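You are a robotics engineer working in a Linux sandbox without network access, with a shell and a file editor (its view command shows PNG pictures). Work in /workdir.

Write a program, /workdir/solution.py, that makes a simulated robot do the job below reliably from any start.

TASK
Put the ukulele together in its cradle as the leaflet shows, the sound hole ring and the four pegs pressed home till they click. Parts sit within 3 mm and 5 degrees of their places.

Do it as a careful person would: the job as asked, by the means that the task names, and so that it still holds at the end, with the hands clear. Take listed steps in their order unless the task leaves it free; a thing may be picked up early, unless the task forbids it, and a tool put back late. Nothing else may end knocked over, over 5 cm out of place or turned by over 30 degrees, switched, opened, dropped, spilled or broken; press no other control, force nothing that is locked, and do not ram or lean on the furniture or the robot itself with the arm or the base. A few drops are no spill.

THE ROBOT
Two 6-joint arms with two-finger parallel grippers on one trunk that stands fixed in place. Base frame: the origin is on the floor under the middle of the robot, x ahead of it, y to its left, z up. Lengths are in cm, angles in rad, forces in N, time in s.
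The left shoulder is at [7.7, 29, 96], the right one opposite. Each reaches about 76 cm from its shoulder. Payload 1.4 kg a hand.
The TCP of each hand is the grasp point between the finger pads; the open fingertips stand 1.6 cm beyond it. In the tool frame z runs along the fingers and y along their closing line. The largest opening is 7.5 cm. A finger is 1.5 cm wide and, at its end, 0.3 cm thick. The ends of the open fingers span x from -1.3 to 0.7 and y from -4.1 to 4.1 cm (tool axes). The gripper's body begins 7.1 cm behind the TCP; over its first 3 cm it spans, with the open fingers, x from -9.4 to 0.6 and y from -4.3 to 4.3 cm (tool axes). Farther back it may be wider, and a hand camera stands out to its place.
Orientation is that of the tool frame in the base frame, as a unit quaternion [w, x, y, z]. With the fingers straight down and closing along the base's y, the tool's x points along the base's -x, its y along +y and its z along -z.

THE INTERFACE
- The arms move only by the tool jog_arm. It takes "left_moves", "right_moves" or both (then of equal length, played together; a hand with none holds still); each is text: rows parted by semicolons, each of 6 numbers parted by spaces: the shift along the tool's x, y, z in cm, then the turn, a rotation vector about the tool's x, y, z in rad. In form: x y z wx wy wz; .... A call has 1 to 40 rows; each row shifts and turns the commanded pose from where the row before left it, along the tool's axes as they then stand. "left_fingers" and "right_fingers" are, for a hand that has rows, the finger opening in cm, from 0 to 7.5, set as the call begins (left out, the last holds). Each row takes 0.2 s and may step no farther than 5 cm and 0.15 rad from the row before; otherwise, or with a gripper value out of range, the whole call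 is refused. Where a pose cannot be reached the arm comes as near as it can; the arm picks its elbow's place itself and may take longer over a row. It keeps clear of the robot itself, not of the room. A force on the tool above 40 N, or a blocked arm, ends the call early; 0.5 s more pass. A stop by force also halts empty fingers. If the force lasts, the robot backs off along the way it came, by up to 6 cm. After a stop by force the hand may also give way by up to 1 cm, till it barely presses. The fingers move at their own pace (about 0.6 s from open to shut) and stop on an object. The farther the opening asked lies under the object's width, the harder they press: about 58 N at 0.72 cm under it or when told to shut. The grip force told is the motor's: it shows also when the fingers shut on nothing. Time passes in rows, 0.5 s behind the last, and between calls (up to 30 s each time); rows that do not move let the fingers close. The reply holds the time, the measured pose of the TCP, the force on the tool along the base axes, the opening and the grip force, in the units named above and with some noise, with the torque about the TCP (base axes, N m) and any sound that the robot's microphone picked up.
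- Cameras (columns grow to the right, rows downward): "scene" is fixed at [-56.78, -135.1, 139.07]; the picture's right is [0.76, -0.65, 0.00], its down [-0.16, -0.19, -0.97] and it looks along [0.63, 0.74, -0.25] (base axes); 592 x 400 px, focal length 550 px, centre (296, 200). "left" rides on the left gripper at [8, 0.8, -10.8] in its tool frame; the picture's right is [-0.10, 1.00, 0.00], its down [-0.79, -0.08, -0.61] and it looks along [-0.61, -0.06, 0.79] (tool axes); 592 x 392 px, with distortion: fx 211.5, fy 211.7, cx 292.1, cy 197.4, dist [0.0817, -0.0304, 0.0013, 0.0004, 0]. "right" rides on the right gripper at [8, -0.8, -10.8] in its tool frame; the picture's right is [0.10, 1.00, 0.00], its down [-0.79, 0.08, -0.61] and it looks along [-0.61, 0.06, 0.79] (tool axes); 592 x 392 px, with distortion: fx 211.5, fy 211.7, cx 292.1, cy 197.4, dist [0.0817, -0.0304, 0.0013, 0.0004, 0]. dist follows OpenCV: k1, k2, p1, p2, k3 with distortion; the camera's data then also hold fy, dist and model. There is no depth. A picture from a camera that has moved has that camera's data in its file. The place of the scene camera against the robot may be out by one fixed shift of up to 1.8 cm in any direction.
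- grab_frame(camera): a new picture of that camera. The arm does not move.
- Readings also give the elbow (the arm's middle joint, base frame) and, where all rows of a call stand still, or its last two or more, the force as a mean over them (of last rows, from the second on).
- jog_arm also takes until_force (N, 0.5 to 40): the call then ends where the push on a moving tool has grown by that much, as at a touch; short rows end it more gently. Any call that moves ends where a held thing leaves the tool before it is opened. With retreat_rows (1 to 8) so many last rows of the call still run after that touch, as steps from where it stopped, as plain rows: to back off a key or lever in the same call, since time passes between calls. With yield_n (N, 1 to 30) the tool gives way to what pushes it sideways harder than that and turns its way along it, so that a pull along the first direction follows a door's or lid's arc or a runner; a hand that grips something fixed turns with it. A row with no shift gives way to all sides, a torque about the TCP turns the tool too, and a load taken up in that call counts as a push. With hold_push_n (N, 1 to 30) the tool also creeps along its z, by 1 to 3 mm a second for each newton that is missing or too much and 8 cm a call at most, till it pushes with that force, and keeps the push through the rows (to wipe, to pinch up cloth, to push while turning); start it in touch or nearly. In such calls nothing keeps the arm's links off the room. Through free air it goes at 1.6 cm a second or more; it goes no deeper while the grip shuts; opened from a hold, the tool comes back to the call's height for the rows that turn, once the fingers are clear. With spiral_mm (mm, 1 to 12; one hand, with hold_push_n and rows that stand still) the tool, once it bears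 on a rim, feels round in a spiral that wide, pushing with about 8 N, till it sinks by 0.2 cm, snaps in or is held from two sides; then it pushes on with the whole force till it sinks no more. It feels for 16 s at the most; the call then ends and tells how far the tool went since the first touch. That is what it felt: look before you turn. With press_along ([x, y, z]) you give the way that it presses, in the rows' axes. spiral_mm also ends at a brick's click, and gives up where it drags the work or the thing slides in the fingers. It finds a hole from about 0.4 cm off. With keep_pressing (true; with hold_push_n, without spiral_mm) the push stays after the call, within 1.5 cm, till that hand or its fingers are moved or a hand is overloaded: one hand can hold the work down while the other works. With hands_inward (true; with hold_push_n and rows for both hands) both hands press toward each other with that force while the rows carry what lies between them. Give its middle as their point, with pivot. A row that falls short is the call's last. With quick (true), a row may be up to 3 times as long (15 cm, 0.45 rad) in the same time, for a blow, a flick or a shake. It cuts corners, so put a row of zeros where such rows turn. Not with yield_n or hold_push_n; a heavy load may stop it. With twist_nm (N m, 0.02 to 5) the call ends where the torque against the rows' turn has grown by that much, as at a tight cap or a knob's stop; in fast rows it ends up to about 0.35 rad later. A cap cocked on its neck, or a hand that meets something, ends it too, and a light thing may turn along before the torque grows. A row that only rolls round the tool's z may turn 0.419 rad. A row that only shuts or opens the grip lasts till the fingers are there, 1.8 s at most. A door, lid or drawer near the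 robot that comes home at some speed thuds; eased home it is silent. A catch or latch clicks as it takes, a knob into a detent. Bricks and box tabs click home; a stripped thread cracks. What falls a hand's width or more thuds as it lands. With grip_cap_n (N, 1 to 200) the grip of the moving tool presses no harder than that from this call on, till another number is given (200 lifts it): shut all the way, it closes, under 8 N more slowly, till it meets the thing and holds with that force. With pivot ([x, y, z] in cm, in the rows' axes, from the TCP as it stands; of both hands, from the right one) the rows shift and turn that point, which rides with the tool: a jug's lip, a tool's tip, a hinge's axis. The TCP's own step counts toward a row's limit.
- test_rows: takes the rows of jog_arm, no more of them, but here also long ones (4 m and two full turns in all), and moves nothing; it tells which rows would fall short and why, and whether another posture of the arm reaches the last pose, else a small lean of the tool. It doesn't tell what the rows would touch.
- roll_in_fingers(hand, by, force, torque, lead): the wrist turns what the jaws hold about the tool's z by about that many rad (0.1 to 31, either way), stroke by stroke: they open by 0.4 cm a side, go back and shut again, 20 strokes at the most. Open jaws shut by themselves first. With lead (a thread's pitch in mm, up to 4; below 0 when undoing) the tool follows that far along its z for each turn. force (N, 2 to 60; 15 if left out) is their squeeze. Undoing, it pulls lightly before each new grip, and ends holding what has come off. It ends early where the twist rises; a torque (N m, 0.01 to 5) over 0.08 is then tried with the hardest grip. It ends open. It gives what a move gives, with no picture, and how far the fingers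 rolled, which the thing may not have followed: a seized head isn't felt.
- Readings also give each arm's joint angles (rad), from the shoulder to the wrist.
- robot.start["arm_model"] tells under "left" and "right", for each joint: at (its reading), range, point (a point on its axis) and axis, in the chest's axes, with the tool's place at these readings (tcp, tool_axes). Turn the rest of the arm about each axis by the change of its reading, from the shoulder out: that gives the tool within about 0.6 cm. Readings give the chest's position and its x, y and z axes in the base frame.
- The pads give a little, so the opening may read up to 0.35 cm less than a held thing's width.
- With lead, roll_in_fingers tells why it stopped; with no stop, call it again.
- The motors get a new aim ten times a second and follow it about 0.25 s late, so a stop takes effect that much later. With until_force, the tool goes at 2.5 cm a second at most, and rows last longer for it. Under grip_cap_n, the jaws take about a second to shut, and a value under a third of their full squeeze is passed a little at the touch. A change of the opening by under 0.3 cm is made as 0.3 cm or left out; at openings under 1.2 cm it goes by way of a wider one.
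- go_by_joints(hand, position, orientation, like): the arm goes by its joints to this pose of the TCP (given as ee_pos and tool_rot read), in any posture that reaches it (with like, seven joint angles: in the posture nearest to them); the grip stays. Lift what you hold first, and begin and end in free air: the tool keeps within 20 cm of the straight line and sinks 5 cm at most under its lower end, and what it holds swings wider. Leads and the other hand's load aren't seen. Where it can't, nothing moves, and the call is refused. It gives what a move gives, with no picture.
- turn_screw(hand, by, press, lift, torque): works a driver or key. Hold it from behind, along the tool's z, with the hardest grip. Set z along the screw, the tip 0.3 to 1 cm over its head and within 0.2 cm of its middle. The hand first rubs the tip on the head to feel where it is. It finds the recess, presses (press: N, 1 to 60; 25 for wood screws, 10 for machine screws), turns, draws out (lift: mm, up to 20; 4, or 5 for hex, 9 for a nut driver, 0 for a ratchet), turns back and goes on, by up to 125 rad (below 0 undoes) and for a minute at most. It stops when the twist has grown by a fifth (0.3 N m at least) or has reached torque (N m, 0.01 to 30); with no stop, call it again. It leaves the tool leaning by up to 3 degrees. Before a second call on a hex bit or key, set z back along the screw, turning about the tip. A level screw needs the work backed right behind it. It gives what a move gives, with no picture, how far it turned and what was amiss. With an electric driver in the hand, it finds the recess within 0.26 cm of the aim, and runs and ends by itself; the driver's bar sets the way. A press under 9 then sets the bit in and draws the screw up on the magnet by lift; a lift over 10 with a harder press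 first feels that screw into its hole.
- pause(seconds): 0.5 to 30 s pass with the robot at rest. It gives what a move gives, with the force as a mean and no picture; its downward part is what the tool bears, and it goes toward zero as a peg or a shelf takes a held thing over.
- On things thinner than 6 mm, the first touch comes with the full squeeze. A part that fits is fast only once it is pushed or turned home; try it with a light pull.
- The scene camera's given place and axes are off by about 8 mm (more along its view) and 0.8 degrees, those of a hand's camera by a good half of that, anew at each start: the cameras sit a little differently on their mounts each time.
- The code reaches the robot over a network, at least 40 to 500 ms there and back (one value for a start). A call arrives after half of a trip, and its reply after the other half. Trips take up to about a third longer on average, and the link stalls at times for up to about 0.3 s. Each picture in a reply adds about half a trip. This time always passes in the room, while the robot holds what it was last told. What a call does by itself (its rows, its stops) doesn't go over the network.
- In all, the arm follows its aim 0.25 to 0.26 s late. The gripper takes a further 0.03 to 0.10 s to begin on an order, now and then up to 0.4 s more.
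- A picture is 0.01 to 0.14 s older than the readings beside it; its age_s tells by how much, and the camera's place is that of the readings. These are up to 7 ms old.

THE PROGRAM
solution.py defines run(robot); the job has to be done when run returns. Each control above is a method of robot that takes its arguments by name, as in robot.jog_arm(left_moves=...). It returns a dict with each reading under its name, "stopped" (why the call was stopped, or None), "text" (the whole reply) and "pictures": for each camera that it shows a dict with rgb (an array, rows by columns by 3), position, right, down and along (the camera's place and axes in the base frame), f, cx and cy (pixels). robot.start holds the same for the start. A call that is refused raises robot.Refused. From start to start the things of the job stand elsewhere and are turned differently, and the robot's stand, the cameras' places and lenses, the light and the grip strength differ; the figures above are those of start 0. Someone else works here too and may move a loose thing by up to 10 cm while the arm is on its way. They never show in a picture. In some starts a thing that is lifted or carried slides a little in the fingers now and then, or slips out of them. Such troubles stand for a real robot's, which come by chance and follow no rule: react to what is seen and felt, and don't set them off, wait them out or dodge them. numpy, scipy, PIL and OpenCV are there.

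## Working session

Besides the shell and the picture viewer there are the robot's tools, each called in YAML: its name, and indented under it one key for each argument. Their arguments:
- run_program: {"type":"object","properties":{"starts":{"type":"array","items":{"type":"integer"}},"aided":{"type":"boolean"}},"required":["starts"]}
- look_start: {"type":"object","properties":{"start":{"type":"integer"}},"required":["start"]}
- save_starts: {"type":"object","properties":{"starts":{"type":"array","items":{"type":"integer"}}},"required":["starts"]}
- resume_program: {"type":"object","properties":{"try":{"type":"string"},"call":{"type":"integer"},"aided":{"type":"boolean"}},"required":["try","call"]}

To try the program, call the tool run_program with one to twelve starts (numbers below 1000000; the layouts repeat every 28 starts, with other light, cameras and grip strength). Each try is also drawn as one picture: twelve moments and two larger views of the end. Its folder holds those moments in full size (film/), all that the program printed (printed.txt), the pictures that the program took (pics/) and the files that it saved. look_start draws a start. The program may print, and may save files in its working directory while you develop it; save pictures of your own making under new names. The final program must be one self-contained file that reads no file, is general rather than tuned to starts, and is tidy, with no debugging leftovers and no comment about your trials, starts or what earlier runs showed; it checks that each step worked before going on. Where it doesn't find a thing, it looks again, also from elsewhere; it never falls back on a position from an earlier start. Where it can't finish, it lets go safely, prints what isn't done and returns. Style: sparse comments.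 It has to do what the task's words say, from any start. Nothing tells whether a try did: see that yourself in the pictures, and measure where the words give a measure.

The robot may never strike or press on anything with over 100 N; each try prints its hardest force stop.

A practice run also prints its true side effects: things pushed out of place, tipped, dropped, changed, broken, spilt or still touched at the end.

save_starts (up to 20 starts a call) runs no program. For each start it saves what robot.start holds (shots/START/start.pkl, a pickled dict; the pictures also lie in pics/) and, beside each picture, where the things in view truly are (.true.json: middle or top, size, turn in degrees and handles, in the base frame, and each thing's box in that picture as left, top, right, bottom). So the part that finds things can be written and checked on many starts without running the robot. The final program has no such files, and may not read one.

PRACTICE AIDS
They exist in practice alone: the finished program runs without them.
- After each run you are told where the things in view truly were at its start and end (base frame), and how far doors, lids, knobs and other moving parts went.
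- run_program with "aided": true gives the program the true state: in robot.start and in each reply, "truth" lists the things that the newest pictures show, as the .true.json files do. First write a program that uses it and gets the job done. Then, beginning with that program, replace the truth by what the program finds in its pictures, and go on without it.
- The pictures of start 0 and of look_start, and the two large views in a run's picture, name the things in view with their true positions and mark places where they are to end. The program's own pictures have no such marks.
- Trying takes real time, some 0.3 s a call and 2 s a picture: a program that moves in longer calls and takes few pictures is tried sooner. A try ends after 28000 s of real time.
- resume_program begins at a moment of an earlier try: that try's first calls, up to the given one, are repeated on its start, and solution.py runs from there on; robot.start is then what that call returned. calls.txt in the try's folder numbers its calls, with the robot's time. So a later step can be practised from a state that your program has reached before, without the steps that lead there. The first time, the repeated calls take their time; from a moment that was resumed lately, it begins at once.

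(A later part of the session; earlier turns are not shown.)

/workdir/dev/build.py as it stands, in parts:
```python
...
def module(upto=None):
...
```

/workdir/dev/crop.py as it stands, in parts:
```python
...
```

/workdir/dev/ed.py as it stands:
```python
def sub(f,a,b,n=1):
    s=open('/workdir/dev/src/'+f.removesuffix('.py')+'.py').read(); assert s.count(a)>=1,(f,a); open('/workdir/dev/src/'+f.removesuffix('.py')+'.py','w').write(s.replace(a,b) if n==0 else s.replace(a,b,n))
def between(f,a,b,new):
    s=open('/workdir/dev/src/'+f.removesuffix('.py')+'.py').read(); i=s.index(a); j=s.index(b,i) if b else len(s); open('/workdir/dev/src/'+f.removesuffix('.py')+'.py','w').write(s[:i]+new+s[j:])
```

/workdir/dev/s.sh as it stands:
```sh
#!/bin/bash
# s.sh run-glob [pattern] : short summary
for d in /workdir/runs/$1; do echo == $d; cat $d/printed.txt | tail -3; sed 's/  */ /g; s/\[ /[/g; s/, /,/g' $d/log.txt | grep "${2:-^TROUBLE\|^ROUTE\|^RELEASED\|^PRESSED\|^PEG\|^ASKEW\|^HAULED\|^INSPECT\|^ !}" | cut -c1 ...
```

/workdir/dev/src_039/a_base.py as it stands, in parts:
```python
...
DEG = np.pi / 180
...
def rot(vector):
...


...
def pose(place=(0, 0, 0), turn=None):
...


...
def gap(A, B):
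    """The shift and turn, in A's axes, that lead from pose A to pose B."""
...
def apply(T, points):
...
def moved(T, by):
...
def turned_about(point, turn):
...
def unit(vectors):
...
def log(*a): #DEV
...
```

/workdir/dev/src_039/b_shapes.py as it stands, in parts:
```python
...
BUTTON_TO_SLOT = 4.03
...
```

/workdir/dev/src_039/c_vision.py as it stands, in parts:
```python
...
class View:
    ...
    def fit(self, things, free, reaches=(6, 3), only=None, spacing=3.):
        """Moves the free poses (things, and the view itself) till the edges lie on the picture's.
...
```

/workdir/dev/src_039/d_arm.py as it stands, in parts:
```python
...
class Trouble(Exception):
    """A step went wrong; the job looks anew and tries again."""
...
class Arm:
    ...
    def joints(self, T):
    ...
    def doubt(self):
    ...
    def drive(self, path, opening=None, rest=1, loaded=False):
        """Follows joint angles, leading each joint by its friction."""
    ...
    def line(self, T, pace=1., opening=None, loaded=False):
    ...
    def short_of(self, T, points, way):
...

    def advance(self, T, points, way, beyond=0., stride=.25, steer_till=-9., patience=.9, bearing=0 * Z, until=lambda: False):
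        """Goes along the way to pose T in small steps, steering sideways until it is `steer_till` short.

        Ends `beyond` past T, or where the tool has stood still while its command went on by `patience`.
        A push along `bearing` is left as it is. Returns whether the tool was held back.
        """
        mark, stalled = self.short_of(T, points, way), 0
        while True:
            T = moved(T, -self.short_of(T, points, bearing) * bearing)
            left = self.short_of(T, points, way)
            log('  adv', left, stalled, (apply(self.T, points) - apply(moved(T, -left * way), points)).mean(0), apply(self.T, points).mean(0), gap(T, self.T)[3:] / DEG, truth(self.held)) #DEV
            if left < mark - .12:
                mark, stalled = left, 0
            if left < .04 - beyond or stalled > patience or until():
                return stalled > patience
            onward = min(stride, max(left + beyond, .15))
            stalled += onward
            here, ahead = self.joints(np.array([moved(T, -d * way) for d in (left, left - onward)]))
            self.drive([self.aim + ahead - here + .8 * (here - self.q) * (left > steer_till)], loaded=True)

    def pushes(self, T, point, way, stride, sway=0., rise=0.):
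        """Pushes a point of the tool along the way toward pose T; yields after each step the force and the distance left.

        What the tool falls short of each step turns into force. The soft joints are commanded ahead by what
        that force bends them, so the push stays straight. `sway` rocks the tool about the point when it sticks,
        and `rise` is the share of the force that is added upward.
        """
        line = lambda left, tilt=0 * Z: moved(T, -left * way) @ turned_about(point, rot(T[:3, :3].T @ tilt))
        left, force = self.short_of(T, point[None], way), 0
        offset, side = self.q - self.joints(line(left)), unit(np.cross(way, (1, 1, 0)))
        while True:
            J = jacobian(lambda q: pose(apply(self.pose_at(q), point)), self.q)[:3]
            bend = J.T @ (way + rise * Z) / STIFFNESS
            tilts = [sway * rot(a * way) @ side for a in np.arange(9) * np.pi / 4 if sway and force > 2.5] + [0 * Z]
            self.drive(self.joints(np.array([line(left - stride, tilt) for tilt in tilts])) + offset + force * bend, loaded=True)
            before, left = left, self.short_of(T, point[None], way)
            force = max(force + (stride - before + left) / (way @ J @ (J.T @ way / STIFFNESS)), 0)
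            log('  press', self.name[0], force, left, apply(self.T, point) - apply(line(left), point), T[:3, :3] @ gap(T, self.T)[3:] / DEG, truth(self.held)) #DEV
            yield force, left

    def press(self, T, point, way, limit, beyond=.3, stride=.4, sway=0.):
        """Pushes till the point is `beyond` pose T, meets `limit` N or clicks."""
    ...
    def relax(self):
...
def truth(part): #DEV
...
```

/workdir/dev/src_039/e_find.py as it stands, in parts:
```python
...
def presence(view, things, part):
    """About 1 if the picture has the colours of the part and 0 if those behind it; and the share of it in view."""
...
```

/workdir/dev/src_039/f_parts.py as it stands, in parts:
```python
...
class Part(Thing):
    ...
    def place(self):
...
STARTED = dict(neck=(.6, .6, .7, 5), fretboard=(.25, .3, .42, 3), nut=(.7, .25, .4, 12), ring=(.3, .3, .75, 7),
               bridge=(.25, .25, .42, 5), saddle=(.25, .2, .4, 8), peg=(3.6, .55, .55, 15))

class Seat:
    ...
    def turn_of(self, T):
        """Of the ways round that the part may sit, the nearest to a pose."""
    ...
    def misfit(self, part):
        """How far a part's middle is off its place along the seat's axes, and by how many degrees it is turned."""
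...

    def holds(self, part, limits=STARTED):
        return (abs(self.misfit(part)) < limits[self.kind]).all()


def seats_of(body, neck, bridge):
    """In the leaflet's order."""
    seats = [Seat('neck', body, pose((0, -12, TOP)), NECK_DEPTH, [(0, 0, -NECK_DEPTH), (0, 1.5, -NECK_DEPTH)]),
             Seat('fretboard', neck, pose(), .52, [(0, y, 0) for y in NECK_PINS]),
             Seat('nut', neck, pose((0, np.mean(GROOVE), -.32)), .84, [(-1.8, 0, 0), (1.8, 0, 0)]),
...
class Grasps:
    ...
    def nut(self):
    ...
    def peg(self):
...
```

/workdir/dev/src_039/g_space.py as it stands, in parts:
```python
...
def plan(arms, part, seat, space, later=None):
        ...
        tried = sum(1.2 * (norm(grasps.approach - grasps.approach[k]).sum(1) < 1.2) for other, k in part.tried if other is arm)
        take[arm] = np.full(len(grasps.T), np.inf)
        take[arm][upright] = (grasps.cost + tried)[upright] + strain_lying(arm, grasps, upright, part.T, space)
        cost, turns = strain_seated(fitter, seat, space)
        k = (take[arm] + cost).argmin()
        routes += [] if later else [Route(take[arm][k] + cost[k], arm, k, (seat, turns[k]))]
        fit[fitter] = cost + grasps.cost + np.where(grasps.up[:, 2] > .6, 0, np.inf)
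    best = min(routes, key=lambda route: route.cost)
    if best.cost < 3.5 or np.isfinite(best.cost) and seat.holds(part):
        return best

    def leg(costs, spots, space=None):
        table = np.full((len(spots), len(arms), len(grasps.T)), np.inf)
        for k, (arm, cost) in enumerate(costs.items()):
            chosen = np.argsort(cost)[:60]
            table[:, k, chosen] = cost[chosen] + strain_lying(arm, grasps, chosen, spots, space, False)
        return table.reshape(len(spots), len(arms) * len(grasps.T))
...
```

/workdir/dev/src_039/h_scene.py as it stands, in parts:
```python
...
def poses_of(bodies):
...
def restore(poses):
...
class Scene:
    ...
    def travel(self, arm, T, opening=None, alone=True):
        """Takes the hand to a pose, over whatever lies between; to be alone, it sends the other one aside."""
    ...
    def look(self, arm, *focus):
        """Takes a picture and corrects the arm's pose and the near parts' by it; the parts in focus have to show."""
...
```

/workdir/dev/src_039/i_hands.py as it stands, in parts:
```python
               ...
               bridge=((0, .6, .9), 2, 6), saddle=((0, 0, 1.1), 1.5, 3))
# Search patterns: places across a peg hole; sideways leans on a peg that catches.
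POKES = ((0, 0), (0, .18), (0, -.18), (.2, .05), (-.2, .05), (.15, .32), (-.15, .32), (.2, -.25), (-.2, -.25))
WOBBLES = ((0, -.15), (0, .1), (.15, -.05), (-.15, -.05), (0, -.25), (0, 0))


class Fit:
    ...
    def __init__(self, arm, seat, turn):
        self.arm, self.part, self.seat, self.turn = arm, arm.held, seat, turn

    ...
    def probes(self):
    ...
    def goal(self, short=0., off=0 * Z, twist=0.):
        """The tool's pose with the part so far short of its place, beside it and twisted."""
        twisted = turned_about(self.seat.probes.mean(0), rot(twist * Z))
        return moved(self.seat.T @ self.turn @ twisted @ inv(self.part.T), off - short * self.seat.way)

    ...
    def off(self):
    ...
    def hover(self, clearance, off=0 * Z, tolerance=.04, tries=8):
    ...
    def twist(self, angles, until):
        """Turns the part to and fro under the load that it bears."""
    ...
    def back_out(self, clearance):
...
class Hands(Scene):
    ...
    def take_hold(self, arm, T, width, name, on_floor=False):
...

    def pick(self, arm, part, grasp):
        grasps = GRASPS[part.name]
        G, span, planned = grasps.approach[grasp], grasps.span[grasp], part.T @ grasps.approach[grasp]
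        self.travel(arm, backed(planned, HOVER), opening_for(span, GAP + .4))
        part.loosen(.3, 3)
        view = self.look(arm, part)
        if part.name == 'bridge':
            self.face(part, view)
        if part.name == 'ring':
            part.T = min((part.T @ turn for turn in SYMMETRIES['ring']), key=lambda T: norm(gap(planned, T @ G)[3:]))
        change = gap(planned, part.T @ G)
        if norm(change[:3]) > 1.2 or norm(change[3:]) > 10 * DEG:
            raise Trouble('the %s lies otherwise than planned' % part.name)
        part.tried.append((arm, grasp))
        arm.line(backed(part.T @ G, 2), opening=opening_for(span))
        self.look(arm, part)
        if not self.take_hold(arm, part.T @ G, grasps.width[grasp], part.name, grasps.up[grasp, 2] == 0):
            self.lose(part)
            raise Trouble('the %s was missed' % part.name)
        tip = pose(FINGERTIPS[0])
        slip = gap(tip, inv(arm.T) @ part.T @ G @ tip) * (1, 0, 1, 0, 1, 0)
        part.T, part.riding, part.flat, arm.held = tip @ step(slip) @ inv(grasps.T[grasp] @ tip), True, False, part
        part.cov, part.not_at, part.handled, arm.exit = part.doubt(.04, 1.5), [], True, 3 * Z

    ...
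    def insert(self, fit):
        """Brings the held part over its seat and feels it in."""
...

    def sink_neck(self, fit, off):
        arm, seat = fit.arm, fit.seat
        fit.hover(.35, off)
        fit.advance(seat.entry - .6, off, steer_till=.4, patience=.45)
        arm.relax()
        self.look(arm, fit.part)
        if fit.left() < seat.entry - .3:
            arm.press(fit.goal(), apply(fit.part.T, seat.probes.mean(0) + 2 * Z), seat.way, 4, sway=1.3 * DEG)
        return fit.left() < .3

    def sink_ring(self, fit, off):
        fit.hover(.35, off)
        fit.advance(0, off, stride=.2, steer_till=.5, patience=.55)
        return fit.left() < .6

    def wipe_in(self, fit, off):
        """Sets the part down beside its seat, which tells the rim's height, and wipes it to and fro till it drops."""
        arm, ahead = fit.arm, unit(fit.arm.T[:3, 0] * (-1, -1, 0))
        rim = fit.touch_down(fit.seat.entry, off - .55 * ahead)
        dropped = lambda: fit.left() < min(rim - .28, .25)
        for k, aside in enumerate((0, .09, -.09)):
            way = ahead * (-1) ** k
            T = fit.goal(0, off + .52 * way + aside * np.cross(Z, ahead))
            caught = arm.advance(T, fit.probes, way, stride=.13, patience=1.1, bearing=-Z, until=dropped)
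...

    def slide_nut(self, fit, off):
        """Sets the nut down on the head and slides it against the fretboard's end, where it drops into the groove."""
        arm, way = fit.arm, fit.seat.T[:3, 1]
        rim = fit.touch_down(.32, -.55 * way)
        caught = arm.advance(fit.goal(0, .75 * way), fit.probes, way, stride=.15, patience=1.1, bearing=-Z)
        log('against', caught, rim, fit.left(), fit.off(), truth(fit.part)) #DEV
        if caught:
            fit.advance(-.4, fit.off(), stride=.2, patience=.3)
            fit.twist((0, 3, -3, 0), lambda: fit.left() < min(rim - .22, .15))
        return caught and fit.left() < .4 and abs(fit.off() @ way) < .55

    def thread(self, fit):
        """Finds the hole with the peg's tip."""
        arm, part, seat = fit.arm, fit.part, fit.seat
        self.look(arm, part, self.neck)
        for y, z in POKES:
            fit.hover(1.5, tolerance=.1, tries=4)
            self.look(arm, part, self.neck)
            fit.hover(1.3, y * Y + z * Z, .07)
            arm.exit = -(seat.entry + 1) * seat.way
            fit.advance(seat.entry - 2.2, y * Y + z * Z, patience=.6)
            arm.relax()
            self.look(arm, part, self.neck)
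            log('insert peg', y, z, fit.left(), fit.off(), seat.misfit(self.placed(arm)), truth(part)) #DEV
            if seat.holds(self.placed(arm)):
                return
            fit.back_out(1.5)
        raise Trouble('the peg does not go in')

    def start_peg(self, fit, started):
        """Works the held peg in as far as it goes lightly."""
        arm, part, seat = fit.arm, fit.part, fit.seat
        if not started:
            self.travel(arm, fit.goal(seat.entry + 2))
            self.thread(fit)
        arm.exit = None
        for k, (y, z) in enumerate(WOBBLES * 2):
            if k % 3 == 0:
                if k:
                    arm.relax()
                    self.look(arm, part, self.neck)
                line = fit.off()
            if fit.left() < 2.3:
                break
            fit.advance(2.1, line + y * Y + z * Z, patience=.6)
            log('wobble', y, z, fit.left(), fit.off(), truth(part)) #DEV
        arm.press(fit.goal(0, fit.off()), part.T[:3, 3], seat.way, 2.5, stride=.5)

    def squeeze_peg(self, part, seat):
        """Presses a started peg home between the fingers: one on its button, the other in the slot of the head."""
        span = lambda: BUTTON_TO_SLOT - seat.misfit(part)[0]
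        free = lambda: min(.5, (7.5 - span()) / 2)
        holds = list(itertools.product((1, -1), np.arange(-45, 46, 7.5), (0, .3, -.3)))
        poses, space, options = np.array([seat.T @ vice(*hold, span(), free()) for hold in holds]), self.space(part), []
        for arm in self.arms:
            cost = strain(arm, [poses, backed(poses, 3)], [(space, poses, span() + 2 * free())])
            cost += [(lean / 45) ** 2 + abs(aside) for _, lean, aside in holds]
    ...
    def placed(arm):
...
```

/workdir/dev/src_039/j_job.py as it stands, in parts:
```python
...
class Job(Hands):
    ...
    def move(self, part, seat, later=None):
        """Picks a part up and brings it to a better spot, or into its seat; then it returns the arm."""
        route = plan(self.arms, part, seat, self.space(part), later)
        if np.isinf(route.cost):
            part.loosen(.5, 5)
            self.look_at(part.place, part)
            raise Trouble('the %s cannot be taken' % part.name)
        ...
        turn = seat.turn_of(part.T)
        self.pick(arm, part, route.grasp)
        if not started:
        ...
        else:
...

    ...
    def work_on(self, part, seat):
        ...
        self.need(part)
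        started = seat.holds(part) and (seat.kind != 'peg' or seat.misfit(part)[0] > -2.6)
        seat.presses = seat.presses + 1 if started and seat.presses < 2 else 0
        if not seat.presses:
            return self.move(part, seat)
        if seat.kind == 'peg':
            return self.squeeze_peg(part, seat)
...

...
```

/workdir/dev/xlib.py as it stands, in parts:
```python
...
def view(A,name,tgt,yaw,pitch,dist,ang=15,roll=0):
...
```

```bash
cd /workdir/dev; cat > /tmp/e1.py <<'EOF'
from ed import sub, between
# advance: cap on the total lag
between('d_arm', "    def advance(self, T", "    def pushes(", '''    def advance(self, T, points, way, beyond=0., stride=.25, steer_till=-9., patience=.9, bearing=0 * Z, until=lambda: False):
        """Goes along the way to pose T in small steps, steering sideways until it is `steer_till` short.

        Ends `beyond` past T, or where the tool has stood still while its command went on by `patience`,
        or trails it by half as much again. A push along `bearing` is left as it is. Returns whether the tool was held back.
        """
        mark = commanded = self.short_of(T, points, way)
        stalled = 0
        while True:
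            T = moved(T, -self.short_of(T, points, bearing) * bearing)
            left = self.short_of(T, points, way)
            log('  adv', left, stalled, left - commanded, (apply(self.T, points) - apply(moved(T, -left * way), points)).mean(0), apply(self.T, points).mean(0), gap(T, self.T)[3:] / DEG, truth(self.held)) #DEV
            if left < mark - .12:
                mark, stalled = left, 0
            held_back = stalled > patience or left - commanded > most
            if left < .04 - beyond or held_back or until():
                return held_back
            onward = min(stride, max(left + beyond, .15))
            stalled, commanded = stalled + onward, commanded - onward
            here, ahead = self.joints(np.array([moved(T, -d * way) for d in (left, left - onward)]))
            self.drive([self.aim + ahead - here + .8 * (here - self.q) * (left > steer_till)], loaded=True)

''')
sub('d_arm', "patience=.9, bearing=0 * Z, until=lambda: False):", "patience=.9, most=9., bearing=0 * Z, until=lambda: False):")
sub('d_arm', """        Ends `beyond` past T, or where the tool has stood still while its command went on by `patience`,
        or trails it by half as much again. A push along `bearing` is left as it is. Returns whether the tool was held back.""",
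"""        Ends `beyond` past T, or where the tool has stood still while its command went on by `patience`, or trails
        it by `most`. A push along `bearing` is left as it is. Returns whether the tool was held back.""")
sub('d_arm', "if sway and force > 2.5]", "if sway and force > 1]")

# Fit
sub('i_hands', "self.arm, self.part, self.seat, self.turn = arm, arm.held, seat, turn", "self.arm, self.part, self.seat, self.turn, self.tilt = arm, arm.held, seat, turn, 0 * Z")
sub('i_hands', """so far short of its place, beside it and twisted.\"\"\"
        twisted = turned_about(self.seat.probes.mean(0), rot(twist * Z))""", """so far short of its place, beside it, tilted and twisted.\"\"\"
        twisted = turned_about(self.seat.probes.mean(0), rot(self.tilt + twist * Z))""")
between('i_hands', "    def sink_neck(", "    def sink_ring(", '''    def sink_neck(self, fit, off):
        """Tips the neck so that one corner of its dovetail dips into the socket, and wipes that corner into its place."""
        arm, seat, side = fit.arm, fit.seat, self.random.choice((-1, 1))
        corner, entered = unit(side * X + Y), lambda: fit.left() < seat.entry - .5
        fit.tilt = np.array([-2.5, 3 * side, 0]) * DEG
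        fit.hover(.45, off - .35 * corner, .06)
        fit.advance(seat.entry + .1, off - .35 * corner, stride=.2, patience=1.)
        fit.advance(0, off - .35 * corner, stride=.15, patience=.5, most=.7, until=entered)
        arm.advance(fit.goal(0, off + .6 * corner), fit.probes, corner, stride=.15, steer_till=9, most=1.3, bearing=-Z, until=entered)
        fit.advance(seat.entry - .9, fit.off(), stride=.2, steer_till=9, patience=.5, most=.6)
        fit.twist((0, 2, -2, 0), entered)
        arm.relax()
        fit.tilt = 0 * Z
        self.look(arm, fit.part)
        for sway in (1.3, 2.2):
            if .3 < fit.left() < seat.entry - .3:
                arm.line(fit.goal(fit.left(), fit.off()))
                arm.press(fit.goal(), apply(fit.part.T, seat.probes.mean(0) + 2 * Z), seat.way, 4, sway=sway * DEG)
                arm.relax()
                self.look(arm, fit.part)
        return fit.left() < .3

''')
between('i_hands', "    def slide_nut(", "    def thread(", '''    def slide_nut(self, fit, off):
        """Leans the nut against the fretboard's end, just over the head, and lets it slide down into the groove."""
        arm, way = fit.arm, fit.seat.T[:3, 1]
        fit.hover(.3, -.45 * way, .06)
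        fit.advance(.62, -.45 * way, stride=.15, patience=1.)
        caught = arm.advance(fit.goal(.55, .7 * way), fit.probes, way, stride=.15, patience=.7, most=1.1)
        log('against', caught, fit.left(), fit.off(), truth(fit.part)) #DEV
        if not caught or abs(fit.off() @ way) > .45:
            return False
        fit.advance(-.1, fit.off() * (0, 1, 1), stride=.15, patience=.5, most=.8, bearing=way)
        fit.twist((0, 1.5, -1.5, 0), lambda: fit.left() < .05)
        return fit.left() < .4

''')
between('i_hands', "    def thread(", "    def squeeze_peg(", '''    def thread(self, fit):
        """Finds the hole with the peg's tip."""
        arm, part, seat = fit.arm, fit.part, fit.seat
        self.look(arm, part, self.neck)
        for y, z in POKES:
            fit.hover(1.5, tolerance=.1, tries=4)
            self.look(arm, part, self.neck)
            fit.hover(1.3, y * Y + z * Z, .07)
            arm.exit = -(seat.entry + 1) * seat.way
            fit.advance(seat.entry - 2.2, y * Y + z * Z, patience=.6, most=1.6)
            arm.relax()
            self.look(arm, part, self.neck)
            log('insert peg', y, z, fit.left(), fit.off(), seat.misfit(self.placed(arm)), truth(part)) #DEV
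            if fit.left() < THREADED and seat.holds(self.placed(arm)):
                return
            fit.back_out(1.5)
        raise Trouble('the peg does not go in')

    def start_peg(self, fit, started):
        """Works the held peg in as far as it goes lightly; its tip circles in the hole to get past catches."""
        arm, part, seat = fit.arm, fit.part, fit.seat
        if started:
            arm.exit = -(seat.entry + 1) * seat.way
            self.look(arm, part, self.neck)
        else:
            self.travel(arm, fit.goal(seat.entry + 2))
        if started and fit.left() > THREADED:
            fit.back_out(1.5)
        if fit.left() > THREADED:
            self.thread(fit)
        arm.exit = None
        for sway in (1.5, 2.5, 3.5) * 3:
            if fit.left() < SQUEEZABLE - .2:
                return
            arm.line(fit.goal(fit.left(), fit.off() * Y))
            arm.press(fit.goal(1.8, fit.off()), apply(part.T, -6.3 * X), seat.way, 2.6, 0, .5, sway * DEG)
            arm.relax()
            self.look(arm, part, self.neck)
            log('wobble', sway, fit.left(), fit.off(), truth(part)) #DEV

''')
sub('i_hands', """# Search patterns: places across a peg hole; sideways leans on a peg that catches.
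POKES = ((0, 0), (0, .18), (0, -.18), (.2, .05), (-.2, .05), (.15, .32), (-.15, .32), (.2, -.25), (-.2, -.25))
WOBBLES = ((0, -.15), (0, .1), (.15, -.05), (-.15, -.05), (0, -.25), (0, 0))
""", """# Places across a peg hole to try, and how far from home a peg may be to stay in its hole and to fit between the fingers.
POKES = ((0, 0), (0, .18), (0, -.18), (.2, .05), (-.2, .05), (.15, .32), (-.15, .32), (.2, -.25), (-.2, -.25))
THREADED, SQUEEZABLE = 3.5, 2.6
""")
sub('j_job', "seat.misfit(part)[0] > -2.6)", "seat.misfit(part)[0] > -SQUEEZABLE)")
sub('f_parts', "peg=(3.6, .55, .55, 15))", "peg=(4.5, .8, .8, 20))")
sub('g_space', "    if best.cost < 3.5 or np.isfinite(best.cost) and seat.holds(part):", "    if best.cost < 3.5 or seat.holds(part) and (np.isfinite(best.cost) or part.name == 'peg'):")
sub('f_parts', """    def holds(self, part, limits=STARTED):
        return (abs(self.misfit(part)) < limits[self.kind]).all()
""", """    def holds(self, part, limits=STARTED):
        return (abs(self.misfit(part)) < limits[self.kind]).all()

    def hanging(self, peg):
        \"\"\"The pose of a peg that sits in this hole as deep as it seems to, drooping a little.\"\"\"
        left = -self.misfit(peg)[0]
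        return self.T @ turned_about(-3.8 * X, rot(-2 * DEG * Y)) @ pose(-left * X) @ self.turn_of(peg.T)
""")
sub('i_hands', "    def pick(self, arm, part, grasp):", "    def pick(self, arm, part, grasp, hole=None):")
sub('i_hands', """        self.look(arm, part)
        if not self.take_hold(arm, part.T @ G,""", """        self.look(arm, part, *[self.neck] * bool(hole))
        if hole:
            part.T = hole.hanging(part)
        if not self.take_hold(arm, part.T @ G,""")
sub('j_job', "        self.pick(arm, part, route.grasp)", "        self.pick(arm, part, route.grasp, seat if started else None)")
sub('j_job', """        seat.presses = seat.presses + 1 if started and seat.presses < 2 else 0
""", """        seat.presses = seat.presses + 1 if started and seat.presses < 2 else 0
        if seat.kind == 'peg' and seat.holds(part):
            part.T = seat.hanging(part)
""")
EOF
PYTHONPATH=. python /tmp/e1.py; python - <<'EOF'
import sys; sys.path.insert(0,'/workdir/dev')
import build; S=build.module(); import numpy as np
b,n,br=S.Part('body'),S.Part('neck'),S.Part('bridge'); seats=S.seats_of(b,n,br)
for s in seats[6:]:
    p=S.Part('peg'); p.T=s.T@S.pose(-2.9*S.X); T=s.hanging(p); print(s.T[:3,2], S.apply(T,[(0,0,0),(-7,0,0)]).round(2))
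EOF
```

```text
[0. 0. 1.] [[ -0.82 -21.18  -0.89]
 [ -7.82 -21.18  -1.13]]
[0. 0. 1.] [[ -0.82 -25.36  -0.89]
 [ -7.82 -25.36  -1.13]]
[0. 0. 1.] [[  0.82 -23.27  -0.89]
 [  7.82 -23.27  -1.13]]
[0. 0. 1.] [[  0.82 -27.45  -0.89]
 [  7.82 -27.45  -1.13]]
```

```bash
cd /workdir/dev; cat > /tmp/e2.py <<'EOF'
from ed import sub, between
sub('i_hands', """        T, tips = tool(span(), free()), np.outer""", """        if span() > BUTTON_TO_SLOT + SQUEEZABLE + .1:
            return arm
        T, tips = tool(span(), free()), np.outer""")
sub('j_job', "CLICKING = ('ring', 'peg')\n", "CLICKING = ('ring', 'peg')\nLEANING_NUT = pose((0, .02, .24)) @ turned_about(.55 * Z, rot(-23 * DEG * X))\n")
sub('j_job', "part.flat, part.cov, seen = False, part.doubt(.3, 8), True", "part.flat, part.cov, seen, leaning = False, part.doubt(.3, 8), True, 0")
sub('j_job', """                seen = seen and share > .5 and there > .4
""", """                seen = seen and share > .5 and there > .4
                if part.name == 'nut':
                    leaning += self.suits(view, things, part, seat.T @ LEANING_NUT) - self.suits(view, things, part, seat.T)
                    log('CONFIRM lean', leaning) #DEV
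            if seen and part.name == 'nut' and leaning > -.2 and seat.misfit(part)[1] > -.4:
                part.T = seat.T @ pose(seat.misfit(part)[0] * X) @ LEANING_NUT
""")
sub('j_job', """    def inspect(self):""", """    @staticmethod
    def suits(view, things, nut, T):
        \"\"\"How well a picture suits the nut in a pose, wherever along its groove.\"\"\"
        before, nut.T = poses_of([nut]), T
        nut.cov = nut.doubt((.25, .05, .05), (1.5, .5, 1), False)
        score = view.fit(things, [nut], (4, 2, 2), [nut], 1.5)[nut][0] + 2 * presence(view, things, nut)[0]
        restore(before)
        return score

    def inspect(self):""")
EOF
PYTHONPATH=. python /tmp/e2.py; ./s.sh '039_start11' '^TROUBLE\|^ROUTE\|^FOUND\|^HAUL\|^CHECK\|^find bridge' 150 | head -90; cat t22.py
```

```text
== /workdir/runs/039_start11
FOUND neck True [-20.90 -16.26 0.64]
FOUND fretboard True [-17.96 11.93 1.05]
FOUND ring True [-11.05 20.35 0.55]
find bridge 0.92 [-6.04 -29.83 0.45]
FOUND bridge True [-6.04 -29.83 0.45]
FOUND peg True [-2.44 -47.92 1.59]
FOUND peg True [1.75 -47.93 1.60]
FOUND peg True [5.95 -47.93 1.60]
FOUND peg True [-6.74 -47.92 1.59]
FOUND nut True [-3.49 20.46 1.30]
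FOUND saddle True [-1.14 17.77 0.55]
CHECKPOINT 1 done 0 call 19 pics 7 t 103
ROUTE neck 6.02 right lean/tilt [7.50 0.00] [0.00 -4.19 0.37] [-21.01 -16.11 0.89] [-9.00 -13.96 4.43]
TROUBLE bring_near a pose is out of reach of the right arm
HAUL left -9.52 4.69 [4.00 20.50 0.25] 45.00
HAUL right -14.63 5.20 [1.50 -27.00 2.60] 40.00
HAULED [12.13 2.65] 6.43 [-52.55 -22.09 -74.74] T[50.7,16.8,78.0] y-96.0 t0 T[36.4,-13.0,76.2] y83.0 t5
HAULED [12.13 2.65] 6.43 [-45.24 -21.33 -74.85] T[50.7,16.8,78.0] y-96.0 t0 T[36.4,-13.0,76.2] y83.0 t5
CHECKPOINT 2 done 0 call 134 pics 16 t 284
CHECKPOINT 3 done 0 call 134 pics 16 t 284
ROUTE neck 5.83 right lean/tilt [-15.00 0.00] [0.00 -1.57 0.40] [-10.84 -31.09 1.29] [-11.00 -12.04 4.43]
ROUTE neck 2.44 left lean/tilt [-7.44 7.00] [-0.05 -1.63 0.10] [-10.95 2.18 1.43] True
TROUBLE fill the neck does not go in
ROUTE neck 0.42 left lean/tilt [-22.50 0.00] [0.00 -2.51 0.42] [-8.87 -28.22 1.28] True
CHECKPOINT 4 done 1 call 413 pics 48 t 560
ROUTE fretboard 1.08 left lean/tilt [22.50 0.00] [0.00 -2.38 1.76] [-17.30 11.90 1.07] True
CHECKPOINT 5 done 2 call 490 pics 55 t 654
ROUTE nut 0.73 left lean/tilt [-37.50 0.00] [-0.50 0.00 2.39] [-3.44 20.47 1.27] True
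TROUBLE fill a pose is out of reach of the left arm
ROUTE nut 0.02 right lean/tilt [-7.50 0.00] [0.15 0.00 2.40] [-11.24 -24.16 0.54] True
ROUTE nut 1.62 right lean/tilt [-30.00 0.00] [0.00 -0.50 2.10] [0.38 -29.89 6.11] True
TROUBLE fill the nut does not go in
ROUTE nut 0.82 right lean/tilt [-45.00 0.00] [0.66 0.00 2.31] [-10.36 -24.52 0.42] True
TROUBLE fill the right arm was stopped: stopped in row 16 (right hand): the held thing left the tool; the commanded pose is now the measured one
ROUTE nut 0.82 right lean/tilt [-45.00 0.00] [0.66 0.00 2.31] [-10.36 -24.52 0.42] True
TROUBLE fill the nut was missed
ROUTE nut 12.79 right lean/tilt [-90.00 0.00] [0.00 1.27 0.83] [-9.66 -24.99 0.23] [-10.52 -19.27 0.26]
ROUTE nut 11.66 left lean/tilt [0.00 90.00] [0.09 1.27 0.55] [-10.73 -18.92 0.25] [-12.52 -16.27 0.26]
ROUTE nut 4.80 left lean/tilt [37.50 0.00] [0.00 1.15 1.66] [-13.23 -15.95 0.25] [-19.00 -25.00 0.00]
ROUTE nut 0.05 right lean/tilt [-7.50 0.00] [0.15 0.00 2.40] [-19.03 -25.05 0.55] True
TROUBLE fill the nut does not go in
ROUTE nut 0.82 right lean/tilt [-45.00 0.00] [0.66 0.00 2.31] [-9.03 -25.18 0.55] True
CHECKPOINT 6 done 3 call 1571 pics 145 t 2197
ROUTE ring 0.01 left lean/tilt [0.00 0.00] [0.17 0.10 1.22] [-10.96 20.66 0.56] True
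CHECKPOINT 7 done 4 call 1655 pics 153 t 2270
find bridge 0.55 [-4.79 -22.68 0.45]
find bridge 0.31 None
find bridge 0.27 None
find bridge 0.29 None
find bridge 0.42 None
find bridge 0.26 None
find bridge 0.45 None
find bridge 0.16 None
find bridge 0 None
find bridge 0.30 None
find bridge 0.56 [-4.77 -32.77 0.44]
find bridge 0.25 None
find bridge 0 None
find bridge 0.01 None
find bridge 0 None
find bridge 0 None
find bridge 0 None
find bridge 0.20 None
find bridge 0.02 None
find bridge 0.26 None
find bridge 0.60 [-4.52 -35.23 0.40]
find bridge 0.21 None
find bridge 0.27 None
find bridge 0 None
find bridge 0.21 None
find bridge 0.52 [-1.56 -25.81 0.46]
find bridge 0.38 None
find bridge 0.04 None
find bridge 0 None
find bridge 0 None
find bridge 0 None
find bridge 0 None
find bridge 0.17 None
find bridge 0.11 None
find bridge 0.50 [-5.68 -21.79 0.47]
find bridge 0 None
find bridge 0 None
find bridge 0.14 None
find bridge 0 None
find bridge 0.24 None
TROUBLE fill the bridge was not found
import build,numpy as np,sys,time
S=build.module(); globals().update({k:v for k,v in vars(S).items() if k[:2]!='__'})
def mk(dx,dy,shifts):
    def init(a,r,n): vars(a).update(name=n,side=SIDES[n],held=None,opening=7.5,mismatches=0,slack=0,errors=np.r_[-58-dx,-13-dy,-74.9,np.zeros(19)],cov=np.eye(22))
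    S.Arm.__init__=init; job=S.Job(None)
    before=np.array([(4,20.5,0),(1.5,-27,0.)]); after=before+np.outer(shifts,X)
    turn=np.cross(unit(before[0]-before[1]),unit(after[0]-after[1])); M=pose(before.mean(0),rot(-turn))@pose(-after.mean(0)); job.rebase(M)
    for seat in job.seats[:5]:
        p=job.named(seat.kind); p.T=seat.T; p.found=True; p.seat=seat
    return job,M
if __name__=='__main__':
  for dx,dy,xy in ((0,0,(11.2,15)),(0,5,(12.4,23.8)),(0,-5,(11.2,18)),(5,-5,(11,18)),(-5,5,(13.6,7.7)),(0,0,(14,8))):
    job,M=mk(dx,dy,[min(n-58-dx,0) for n in NEAR]); p=job.named('saddle'); row=[]
    for yaw in range(0,180,15):
        p.T=M@pose((*xy,TABLE_Z),rot(yaw*DEG*Z)); p.found=True
        r=plan(job.arms,p,job.seats[5],job.space(p))
        g=GRASPS['saddle']; row.append('%d:%.1f%s'%(yaw,r.cost,'' if r.arm is None else '(%d,s%d%s%s)'%(round(np.arcsin(g.T[r.grasp][2,0])/DEG),round((g.span-g.width)[r.grasp]*40),'L'*int(g.width[r.grasp]>1),'' if isinstance(r.target,tuple) else '>')))
    print(dx,dy,xy,' '.join(row),flush=True)
```

```bash
cd /workdir/runs/039_start11; grep -n "refit bridge" -B1 -A2 log.txt | sed 's/  */ /g' | cut -c1-200 | tail -30; grep -n "find bridge" -B3 log.txt | sed 's/  */ /g' | grep "snap\|find" | sed -n 1,30p | cut -c1-100 | tr '\n' ' '; cat /workdir/dev/src/e_find.py
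```

```text
290: refit bridge 0.82 1.21 0.16
291- snap 38
292- adv 2.32 0 [ 0.23 -0.14 -0.00] [ -8.73 -15.66 5.93] [-0.45 0.19 -0.30] T[38.9, -10.0, 78.6] y-96.0 t5 T[38.9, -10.0, 78.6] y-96.0 t5
--
1319-look right 0.81 0 [ 0.00 0.10 0.02 -0.08 -0.11 0.04] body 0.88 16 neck 0.82 444 bridge 0.47 192 nut 0.87 25
1320: refit bridge 0.47 0.94 1.00
1321- snap 141
1322-ROUTE nut 0.82 right lean/tilt [-45.00 0.00] [0.66 0.00 2.31] [ -9.03 -25.18 0.55] True
--
1324-look right 0.75 0 [ 0.01 -0.07 -0.08 -0.29 -0.46 -0.24] neck 0.77 351 bridge 0.55 116 nut 0.86 18
1325: refit bridge 0.55 1.10 1.00
1326- snap 142
1327-look right 0.77 0 [-0.03 -0.02 -0.03 -0.13 -0.11 -0.07] neck 0.78 307 bridge 0.48 113 nut 0.86 11
1328: refit bridge 0.48 1.08 1.00
1329- snap 143
1330- adv 1.65 0 [0.08 0.02 0.06] [ -9.41 -26.08 2.68] [ 0.06 -0.16 -0.13] T[47.7, -8.8, 78.7] y-96.0 t2
--
1337- held [-0.03 0.02 0.10 0.14 -0.53 0.06] [ -9.11 -25.22 3.36] [0.60 0.05] T[38.8, -6.9, 78.3] y-36.0 t1 T[47.7, -8.8, 78.7] y-96.0 t2
1338: refit bridge 0.53 1.02 1.00
1339- snap 144
1340-travel right (np.int64(4), 3, 3) [ -0.93 -30.14 9.78]
--
1342- held [-0.04 -0.00 0.03 -0.09 0.67 0.08] [ -0.28 -29.94 8.36] [-1.11 -0.59] T[47.1, -12.6, 83.2] y-97.0 t2 T[47.7, -8.8, 78.7] y-96.0 t2
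1343: refit bridge 0.25 0.54 0.18
1344- snap 145
1345-look right 0.77 0 [ 0.03 -0.06 0.06 0.16 0.02 0.03] body 0.78 75 neck 0.70 421 bridge 0.15 142 peg 0.87 31 peg 0.91 83 peg 0.94 54 nut 0.89 18
1346- held [ 0.00 -0.00 -0.00 -0.06 -0.37 -0.02] [ -0.05 -30.20 6.75] [ 0.69 -0.62] T[47.3, -12.9, 81.6] y-96.0 t0 T[47.7, -8.8, 78.7] y-96.0 t2
1347: refit bridge 0.23 0.40 0.31
1348- snap 146
1349- adv 0.56 0 [-0.03 0.03 0.00] [ -0.09 -30.57 6.19] [-0.04 0.17 -0.05] T[47.2, -13.3, 81.6] y-96.0 t1 T[47.7, -8.8, 78.7] y-96.0 t2
16-find ring 0.76 [-11.05 20.35 0.55] 18:find bridge 0.92 [ -6.04 -29.83 0.45] 1557:find bridge 0.55 [ -4.79 -22.68 0.45] 1560- snap 166 1561:find bridge 0.31 None 1564- snap 167 1565:find bridge 0.27 None 1568- snap 168 1569:find bridge 0.29 None 1572- snap 169 1573:find bridge 0.42 None 1577- snap 170 1578:find bridge 0.26 None 1581- snap 171 1582:find bridge 0.45 None 1585- snap 172 1586:find bridge 0.16 None 1590- snap 173 1591:find bridge 0 None 1594- snap 174 1595:find bridge 0.30 None 1598- snap 175 1599:find bridge 0.56 [ -4.77 -32.77 0.44] 1603- snap 176 1604:find bridge 0.25 None 1608- snap 177 1609:find bridge 0 None 1612- snap 178 1613:find bridge 0.01 None 1616- snap 179 # ---------------------------------------------------------------- finding

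def rays_of(view, stride):
    height, width = view.rgb.shape[:2]
    pixels = np.stack(np.meshgrid(np.arange(0, width, stride), np.arange(0, height, stride)), -1).astype(float)
    camera = np.array([[view.f[0], 0, view.centre[0]], [0, view.f[1], view.centre[1]], [0, 0, 1]])
    return cv2.undistortPoints(pixels.reshape(-1, 1, 2), camera, np.array(view.dist, float)).reshape(pixels.shape)


def sampled(view, image, points):
    """The image's values where points in the camera's axes show; zero outside."""
    u = points[..., :2] / np.maximum(points[..., 2:], .1)
    return cv2.remap(image.astype(np.float32), view.pixels(u).astype(np.float32), None, cv2.INTER_LINEAR)


def align_by_colour(view, hand, seed):
    """Brings a view that is far off near enough for the edges to take over."""
    cost, u = view.cost[:, ::8, ::8], rays_of(view, 8).reshape(-1, 2)
    rays = np.c_[u, np.ones(len(u))].astype(np.float32)
    chosen = np.isinf(view.cast(hand, u)[0]) & (unit(rays) @ (view.T @ view.mount)[2, :3] < -.3) & (cost.min(0) < 8).ravel()
    material, rays = cost.argmin(0).ravel()[chosen], rays[chosen]
    on_felt = np.select([material == FELT, np.isin(material, (WOOD, DARK))], [1, -.05], -.4)
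    on_body = np.select([material == FELT, material == WOOD], [-1, .6], 0)
    random, cov = np.random.default_rng(seed), view.cov
    for blur in np.geomspace(2, .3, 12):
        guesses = random.multivariate_normal(np.zeros(6), cov, 500)
        cameras = np.array([view.T @ step(guess) @ view.mount for guess in guesses], np.float32)
        way = np.moveaxis(cameras[:, :3, :3] @ rays.T, 1, 0)
        origin = cameras[:, :3, 3].T[..., None]
        (x, y), top = (origin[:2] + way[:2] * (z - origin[2]) / np.minimum(way[2], -.01) for z in (0, TOP))
        board = np.minimum(16 - abs(x + 6.5), 40 - abs(y + 14))
        body = np.max([r - np.hypot(p[0], p[1] - middle) for p in ((x, y), top) for middle, r in ((4.6, 7.5), (-6.3, 5.8))], 0)
        score = np.clip(board / blur, -1, 1) @ on_felt + np.clip(body / blur, -1, 1) @ on_body
        best = guesses[np.argsort(-score)[:30]]
        view.T, cov = view.T @ step(best.mean(0)), np.cov(best.T) + .15 * cov


def agreement(result, things):
    count = sum(result[t][1] for t in things)
    return sum(result[t][0] * result[t][1] for t in things) / max(count, 1e-6), count


def unexplained(view, things, thin):
    """For each material, how much each pixel speaks for something of it that is not among the things.

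    Thin parts are told by their contrast with the surroundings, which holds in the hand's shadow too.
    """
    u = rays_of(view, 2)
    _, owner, material, _ = view.cast(things, u.reshape(-1, 2))
    full = lambda image: cv2.resize(image.reshape(u.shape[:2]).astype(np.uint8), view.rgb.shape[1::-1], interpolation=cv2.INTER_NEAREST)
    grown = lambda mask, size: cv2.dilate(full(mask), np.ones((size, size), np.uint8)) > 0
    if thin:
        light = np.uint8(np.log(cv2.GaussianBlur(view.rgb.sum(2), (0, 0), .5) + 18) * 38)
        contrast = (light.astype(np.float32) - cv2.medianBlur(light, 19)) / 38
        bare = ~grown(~np.array([t.name in ('board', 'table', 'body') for t in things] + [False])[owner], 4)
        return {BONE: np.clip(10 * contrast - .5, -2, 4) * bare, BLACK: np.clip(-7 * contrast - .5, -2, 4) * bare}
    known = np.full(view.rgb.shape[:2], 6, np.float32)
    for m in np.unique(material):
        known = np.where(grown(material == m, 3), np.minimum(known, view.cost[m]), known)
    return np.clip(known - view.cost, -3, 4) * ~full(np.isin(material, (HAND, ROOM))).astype(bool)


def template(shape, turn):
    """Points and materials of a lying part's upper faces, and points round it."""
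    corners = shape.edges[:, 0] @ turn.T
    low, high = corners.min(0), corners.max(0)
    grid = np.stack(np.meshgrid(*[np.arange(low[k] - 1.25, high[k] + 1.3, .1) for k in (0, 1)]), -1)
    rays = np.c_[grid.reshape(-1, 2), np.full(grid[..., 0].size, -300.)]
    depth, face = shape.cast(300 * turn[2], rays @ turn)
    inside = np.isfinite(depth)
    away = cv2.distanceTransform((~inside).reshape(grid.shape[:2]).astype(np.uint8), cv2.DIST_L2, 3).ravel()
    random = np.random.default_rng(0)
    top, around = (random.choice(np.flatnonzero(m), n) for m, n in ((inside, 110), ((away > 7) & (away < 11), 50)))
    materials = shape.materials[face[top]]
    return (np.c_[rays[top, :2], 300 * (1 - depth[top]) - low[2]], materials,
            np.c_[rays[around, :2], np.full(50, (high[2] - low[2]) / 2)], np.bincount(materials).argmax(), -low[2])


def kept_out(points, table):
    x, y = np.moveaxis((points - table[:2, 3]) @ table[:2, :2], -1, 0)
    return (x > 17.5) | np.any([(x0 < x) & (x < x1) & (y0 < y) & (y < y1) for x0, x1, y0, y1, _ in KEEP_OUT], 0)


def candidates(view, evidence, shape, turn, floor, allowed, count):
    """The likeliest poses of a part that lies at some height, turned any way about the vertical."""
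    cell, pad = .2, 160
    top, materials, around, main, rise = template(shape, turn)
    plan = np.stack(np.meshgrid(np.arange(-34, 32, cell), np.arange(-64, 42, cell), indexing='ij'), -1)
    to_camera, maps = inv(view.T @ view.mount), {}
    keys = [(m, z, 1) for m, z in zip(materials, np.round(2 * top[:, 2] - .4) / 2)] + [(main, z, -1) for z in around[:, 2]]
    for m, z, sign in set(keys):
        seen = sampled(view, evidence[m], apply(to_camera, np.dstack([plan, np.full(plan.shape[:2], floor + z)])))
        maps[m, z, sign] = np.pad(seen / len(top) if sign > 0 else -.7 * np.maximum(seen, 0) / len(around), pad)
    size = norm(shape.high - shape.low)
    yaws, stride = np.arange(0, 360, 3 if size > 15 else 10) * DEG, 2 if size > 5 else 1
    score = np.zeros((len(yaws), *plan[::stride, ::stride].shape[:2]), np.float32)
    for total, yaw in zip(score, yaws):
        for key, (i, j) in zip(keys, np.round(np.r_[top, around] @ rot(yaw * Z)[:2].T / cell).astype(int) + pad):
            total += maps[key][i:i + plan.shape[0]:stride, j:j + plan.shape[1]:stride]
    score *= allowed(plan[::stride, ::stride])
    for _ in range(count):
        k, i, j = np.unravel_index(score.argmax(), score.shape)
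        if score[k, i, j] < .3:
            return
        yield pose((*plan[stride * i, stride * j], floor + rise), rot(yaws[k] * Z) @ turn)
        score[np.cos(yaws - yaws[k]) > 0, max(i - 5, 0):i + 6, max(j - 5, 0):j + 6] = 0


def presence(view, things, part):
    """About 1 if the picture has the colours of the part and 0 if those behind it; and the share of it in view."""
    corners = apply(view.frame(part), part.shape.edges[:, 0])
    u = np.clip(corners[:, :2] / np.maximum(corners[:, 2:], 1), -1.8, 1.8)
    grid = np.stack(np.meshgrid(*np.linspace(u.min(0) - .035, u.max(0) + .035, 80).T), -1)
    u, inside = grid.reshape(-1, 2), view.within(grid, 1).ravel()
    front, covered, _, colour = view.cast([part], u)
    back, _, material, behind = view.cast([t for t in things if t is not part], u)
    shown, seen = inside & (front < back + .05) & (covered == 0), view.colours(grid).reshape(-1, 3).clip(0)
    around = inside & (covered < 0) & ~np.isin(material, (HAND, ROOM, DARK))
    if shown.sum() < 5 or around.sum() < 20:
        return 0., 0.
    gain = np.median((seen[around] + 5) / (behind[around] + 5), 0)
    gain = np.sqrt(gain * gain.mean())
    wanted, found = (np.log((c + 25) / (behind[shown] + 25)) for c in (colour[shown], seen[shown] / gain))
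    return (wanted * found).sum() / ((wanted ** 2).sum() + .01), shown.sum() / (covered == 0).sum()
```

```bash
cd /workdir/dev; H=50 python crop.py 039_start11 bridge 141 142 145 146; cp /tmp/c.jpg /tmp/c1.jpg; grep -n "find bridge" -B1 /workdir/runs/039_start11/log.txt | sed 's/  */ /g' | grep "snap\|find" | tr '\n' ' ' | cut -c1-1500
```

```text
18:find bridge 0.92 [ -6.04 -29.83 0.45] 1557:find bridge 0.55 [ -4.79 -22.68 0.45] 1560- snap 166 1561:find bridge 0.31 None 1564- snap 167 1565:find bridge 0.27 None 1568- snap 168 1569:find bridge 0.29 None 1572- snap 169 1573:find bridge 0.42 None 1577- snap 170 1578:find bridge 0.26 None 1581- snap 171 1582:find bridge 0.45 None 1585- snap 172 1586:find bridge 0.16 None 1590- snap 173 1591:find bridge 0 None 1594- snap 174 1595:find bridge 0.30 None 1598- snap 175 1599:find bridge 0.56 [ -4.77 -32.77 0.44] 1603- snap 176 1604:find bridge 0.25 None 1608- snap 177 1609:find bridge 0 None 1612- snap 178 1613:find bridge 0.01 None 1616- snap 179 1617:find bridge 0 None 1620- snap 180 1621:find bridge 0 None 1625- snap 181 1626:find bridge 0 None 1629- snap 182 1630:find bridge 0.20 None 1633- snap 183 1634:find bridge 0.02 None 1637- snap 184 1638:find bridge 0.26 None 1642- snap 185 1643:find bridge 0.60 [ -4.52 -35.23 0.40] 1646- snap 186 1647:find bridge 0.21 None 1651- snap 187 1652:find bridge 0.27 None 1656- snap 188 1657:find bridge 0 None 1661- snap 189 1662:find bridge 0.21 None 1665- snap 190 1666:find bridge 0.52 [ -1.56 -25.81 0.46] 1669- snap 191 1670:find bridge 0.38 None 1673- snap 192 1674:find bridge 0.04 None 1677- snap 193 1678:find bridge 0 None 1681- snap 194 1682:find bridge 0 None 1685- snap 195 1686:find bridge 0 None 1691- snap 196 1692:find bridge 0 None 1695- snap 197 1696:find bridge 0.17 None 1699-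 snap 198 1700:find bridge 0.11 None 1703- snap 1
```

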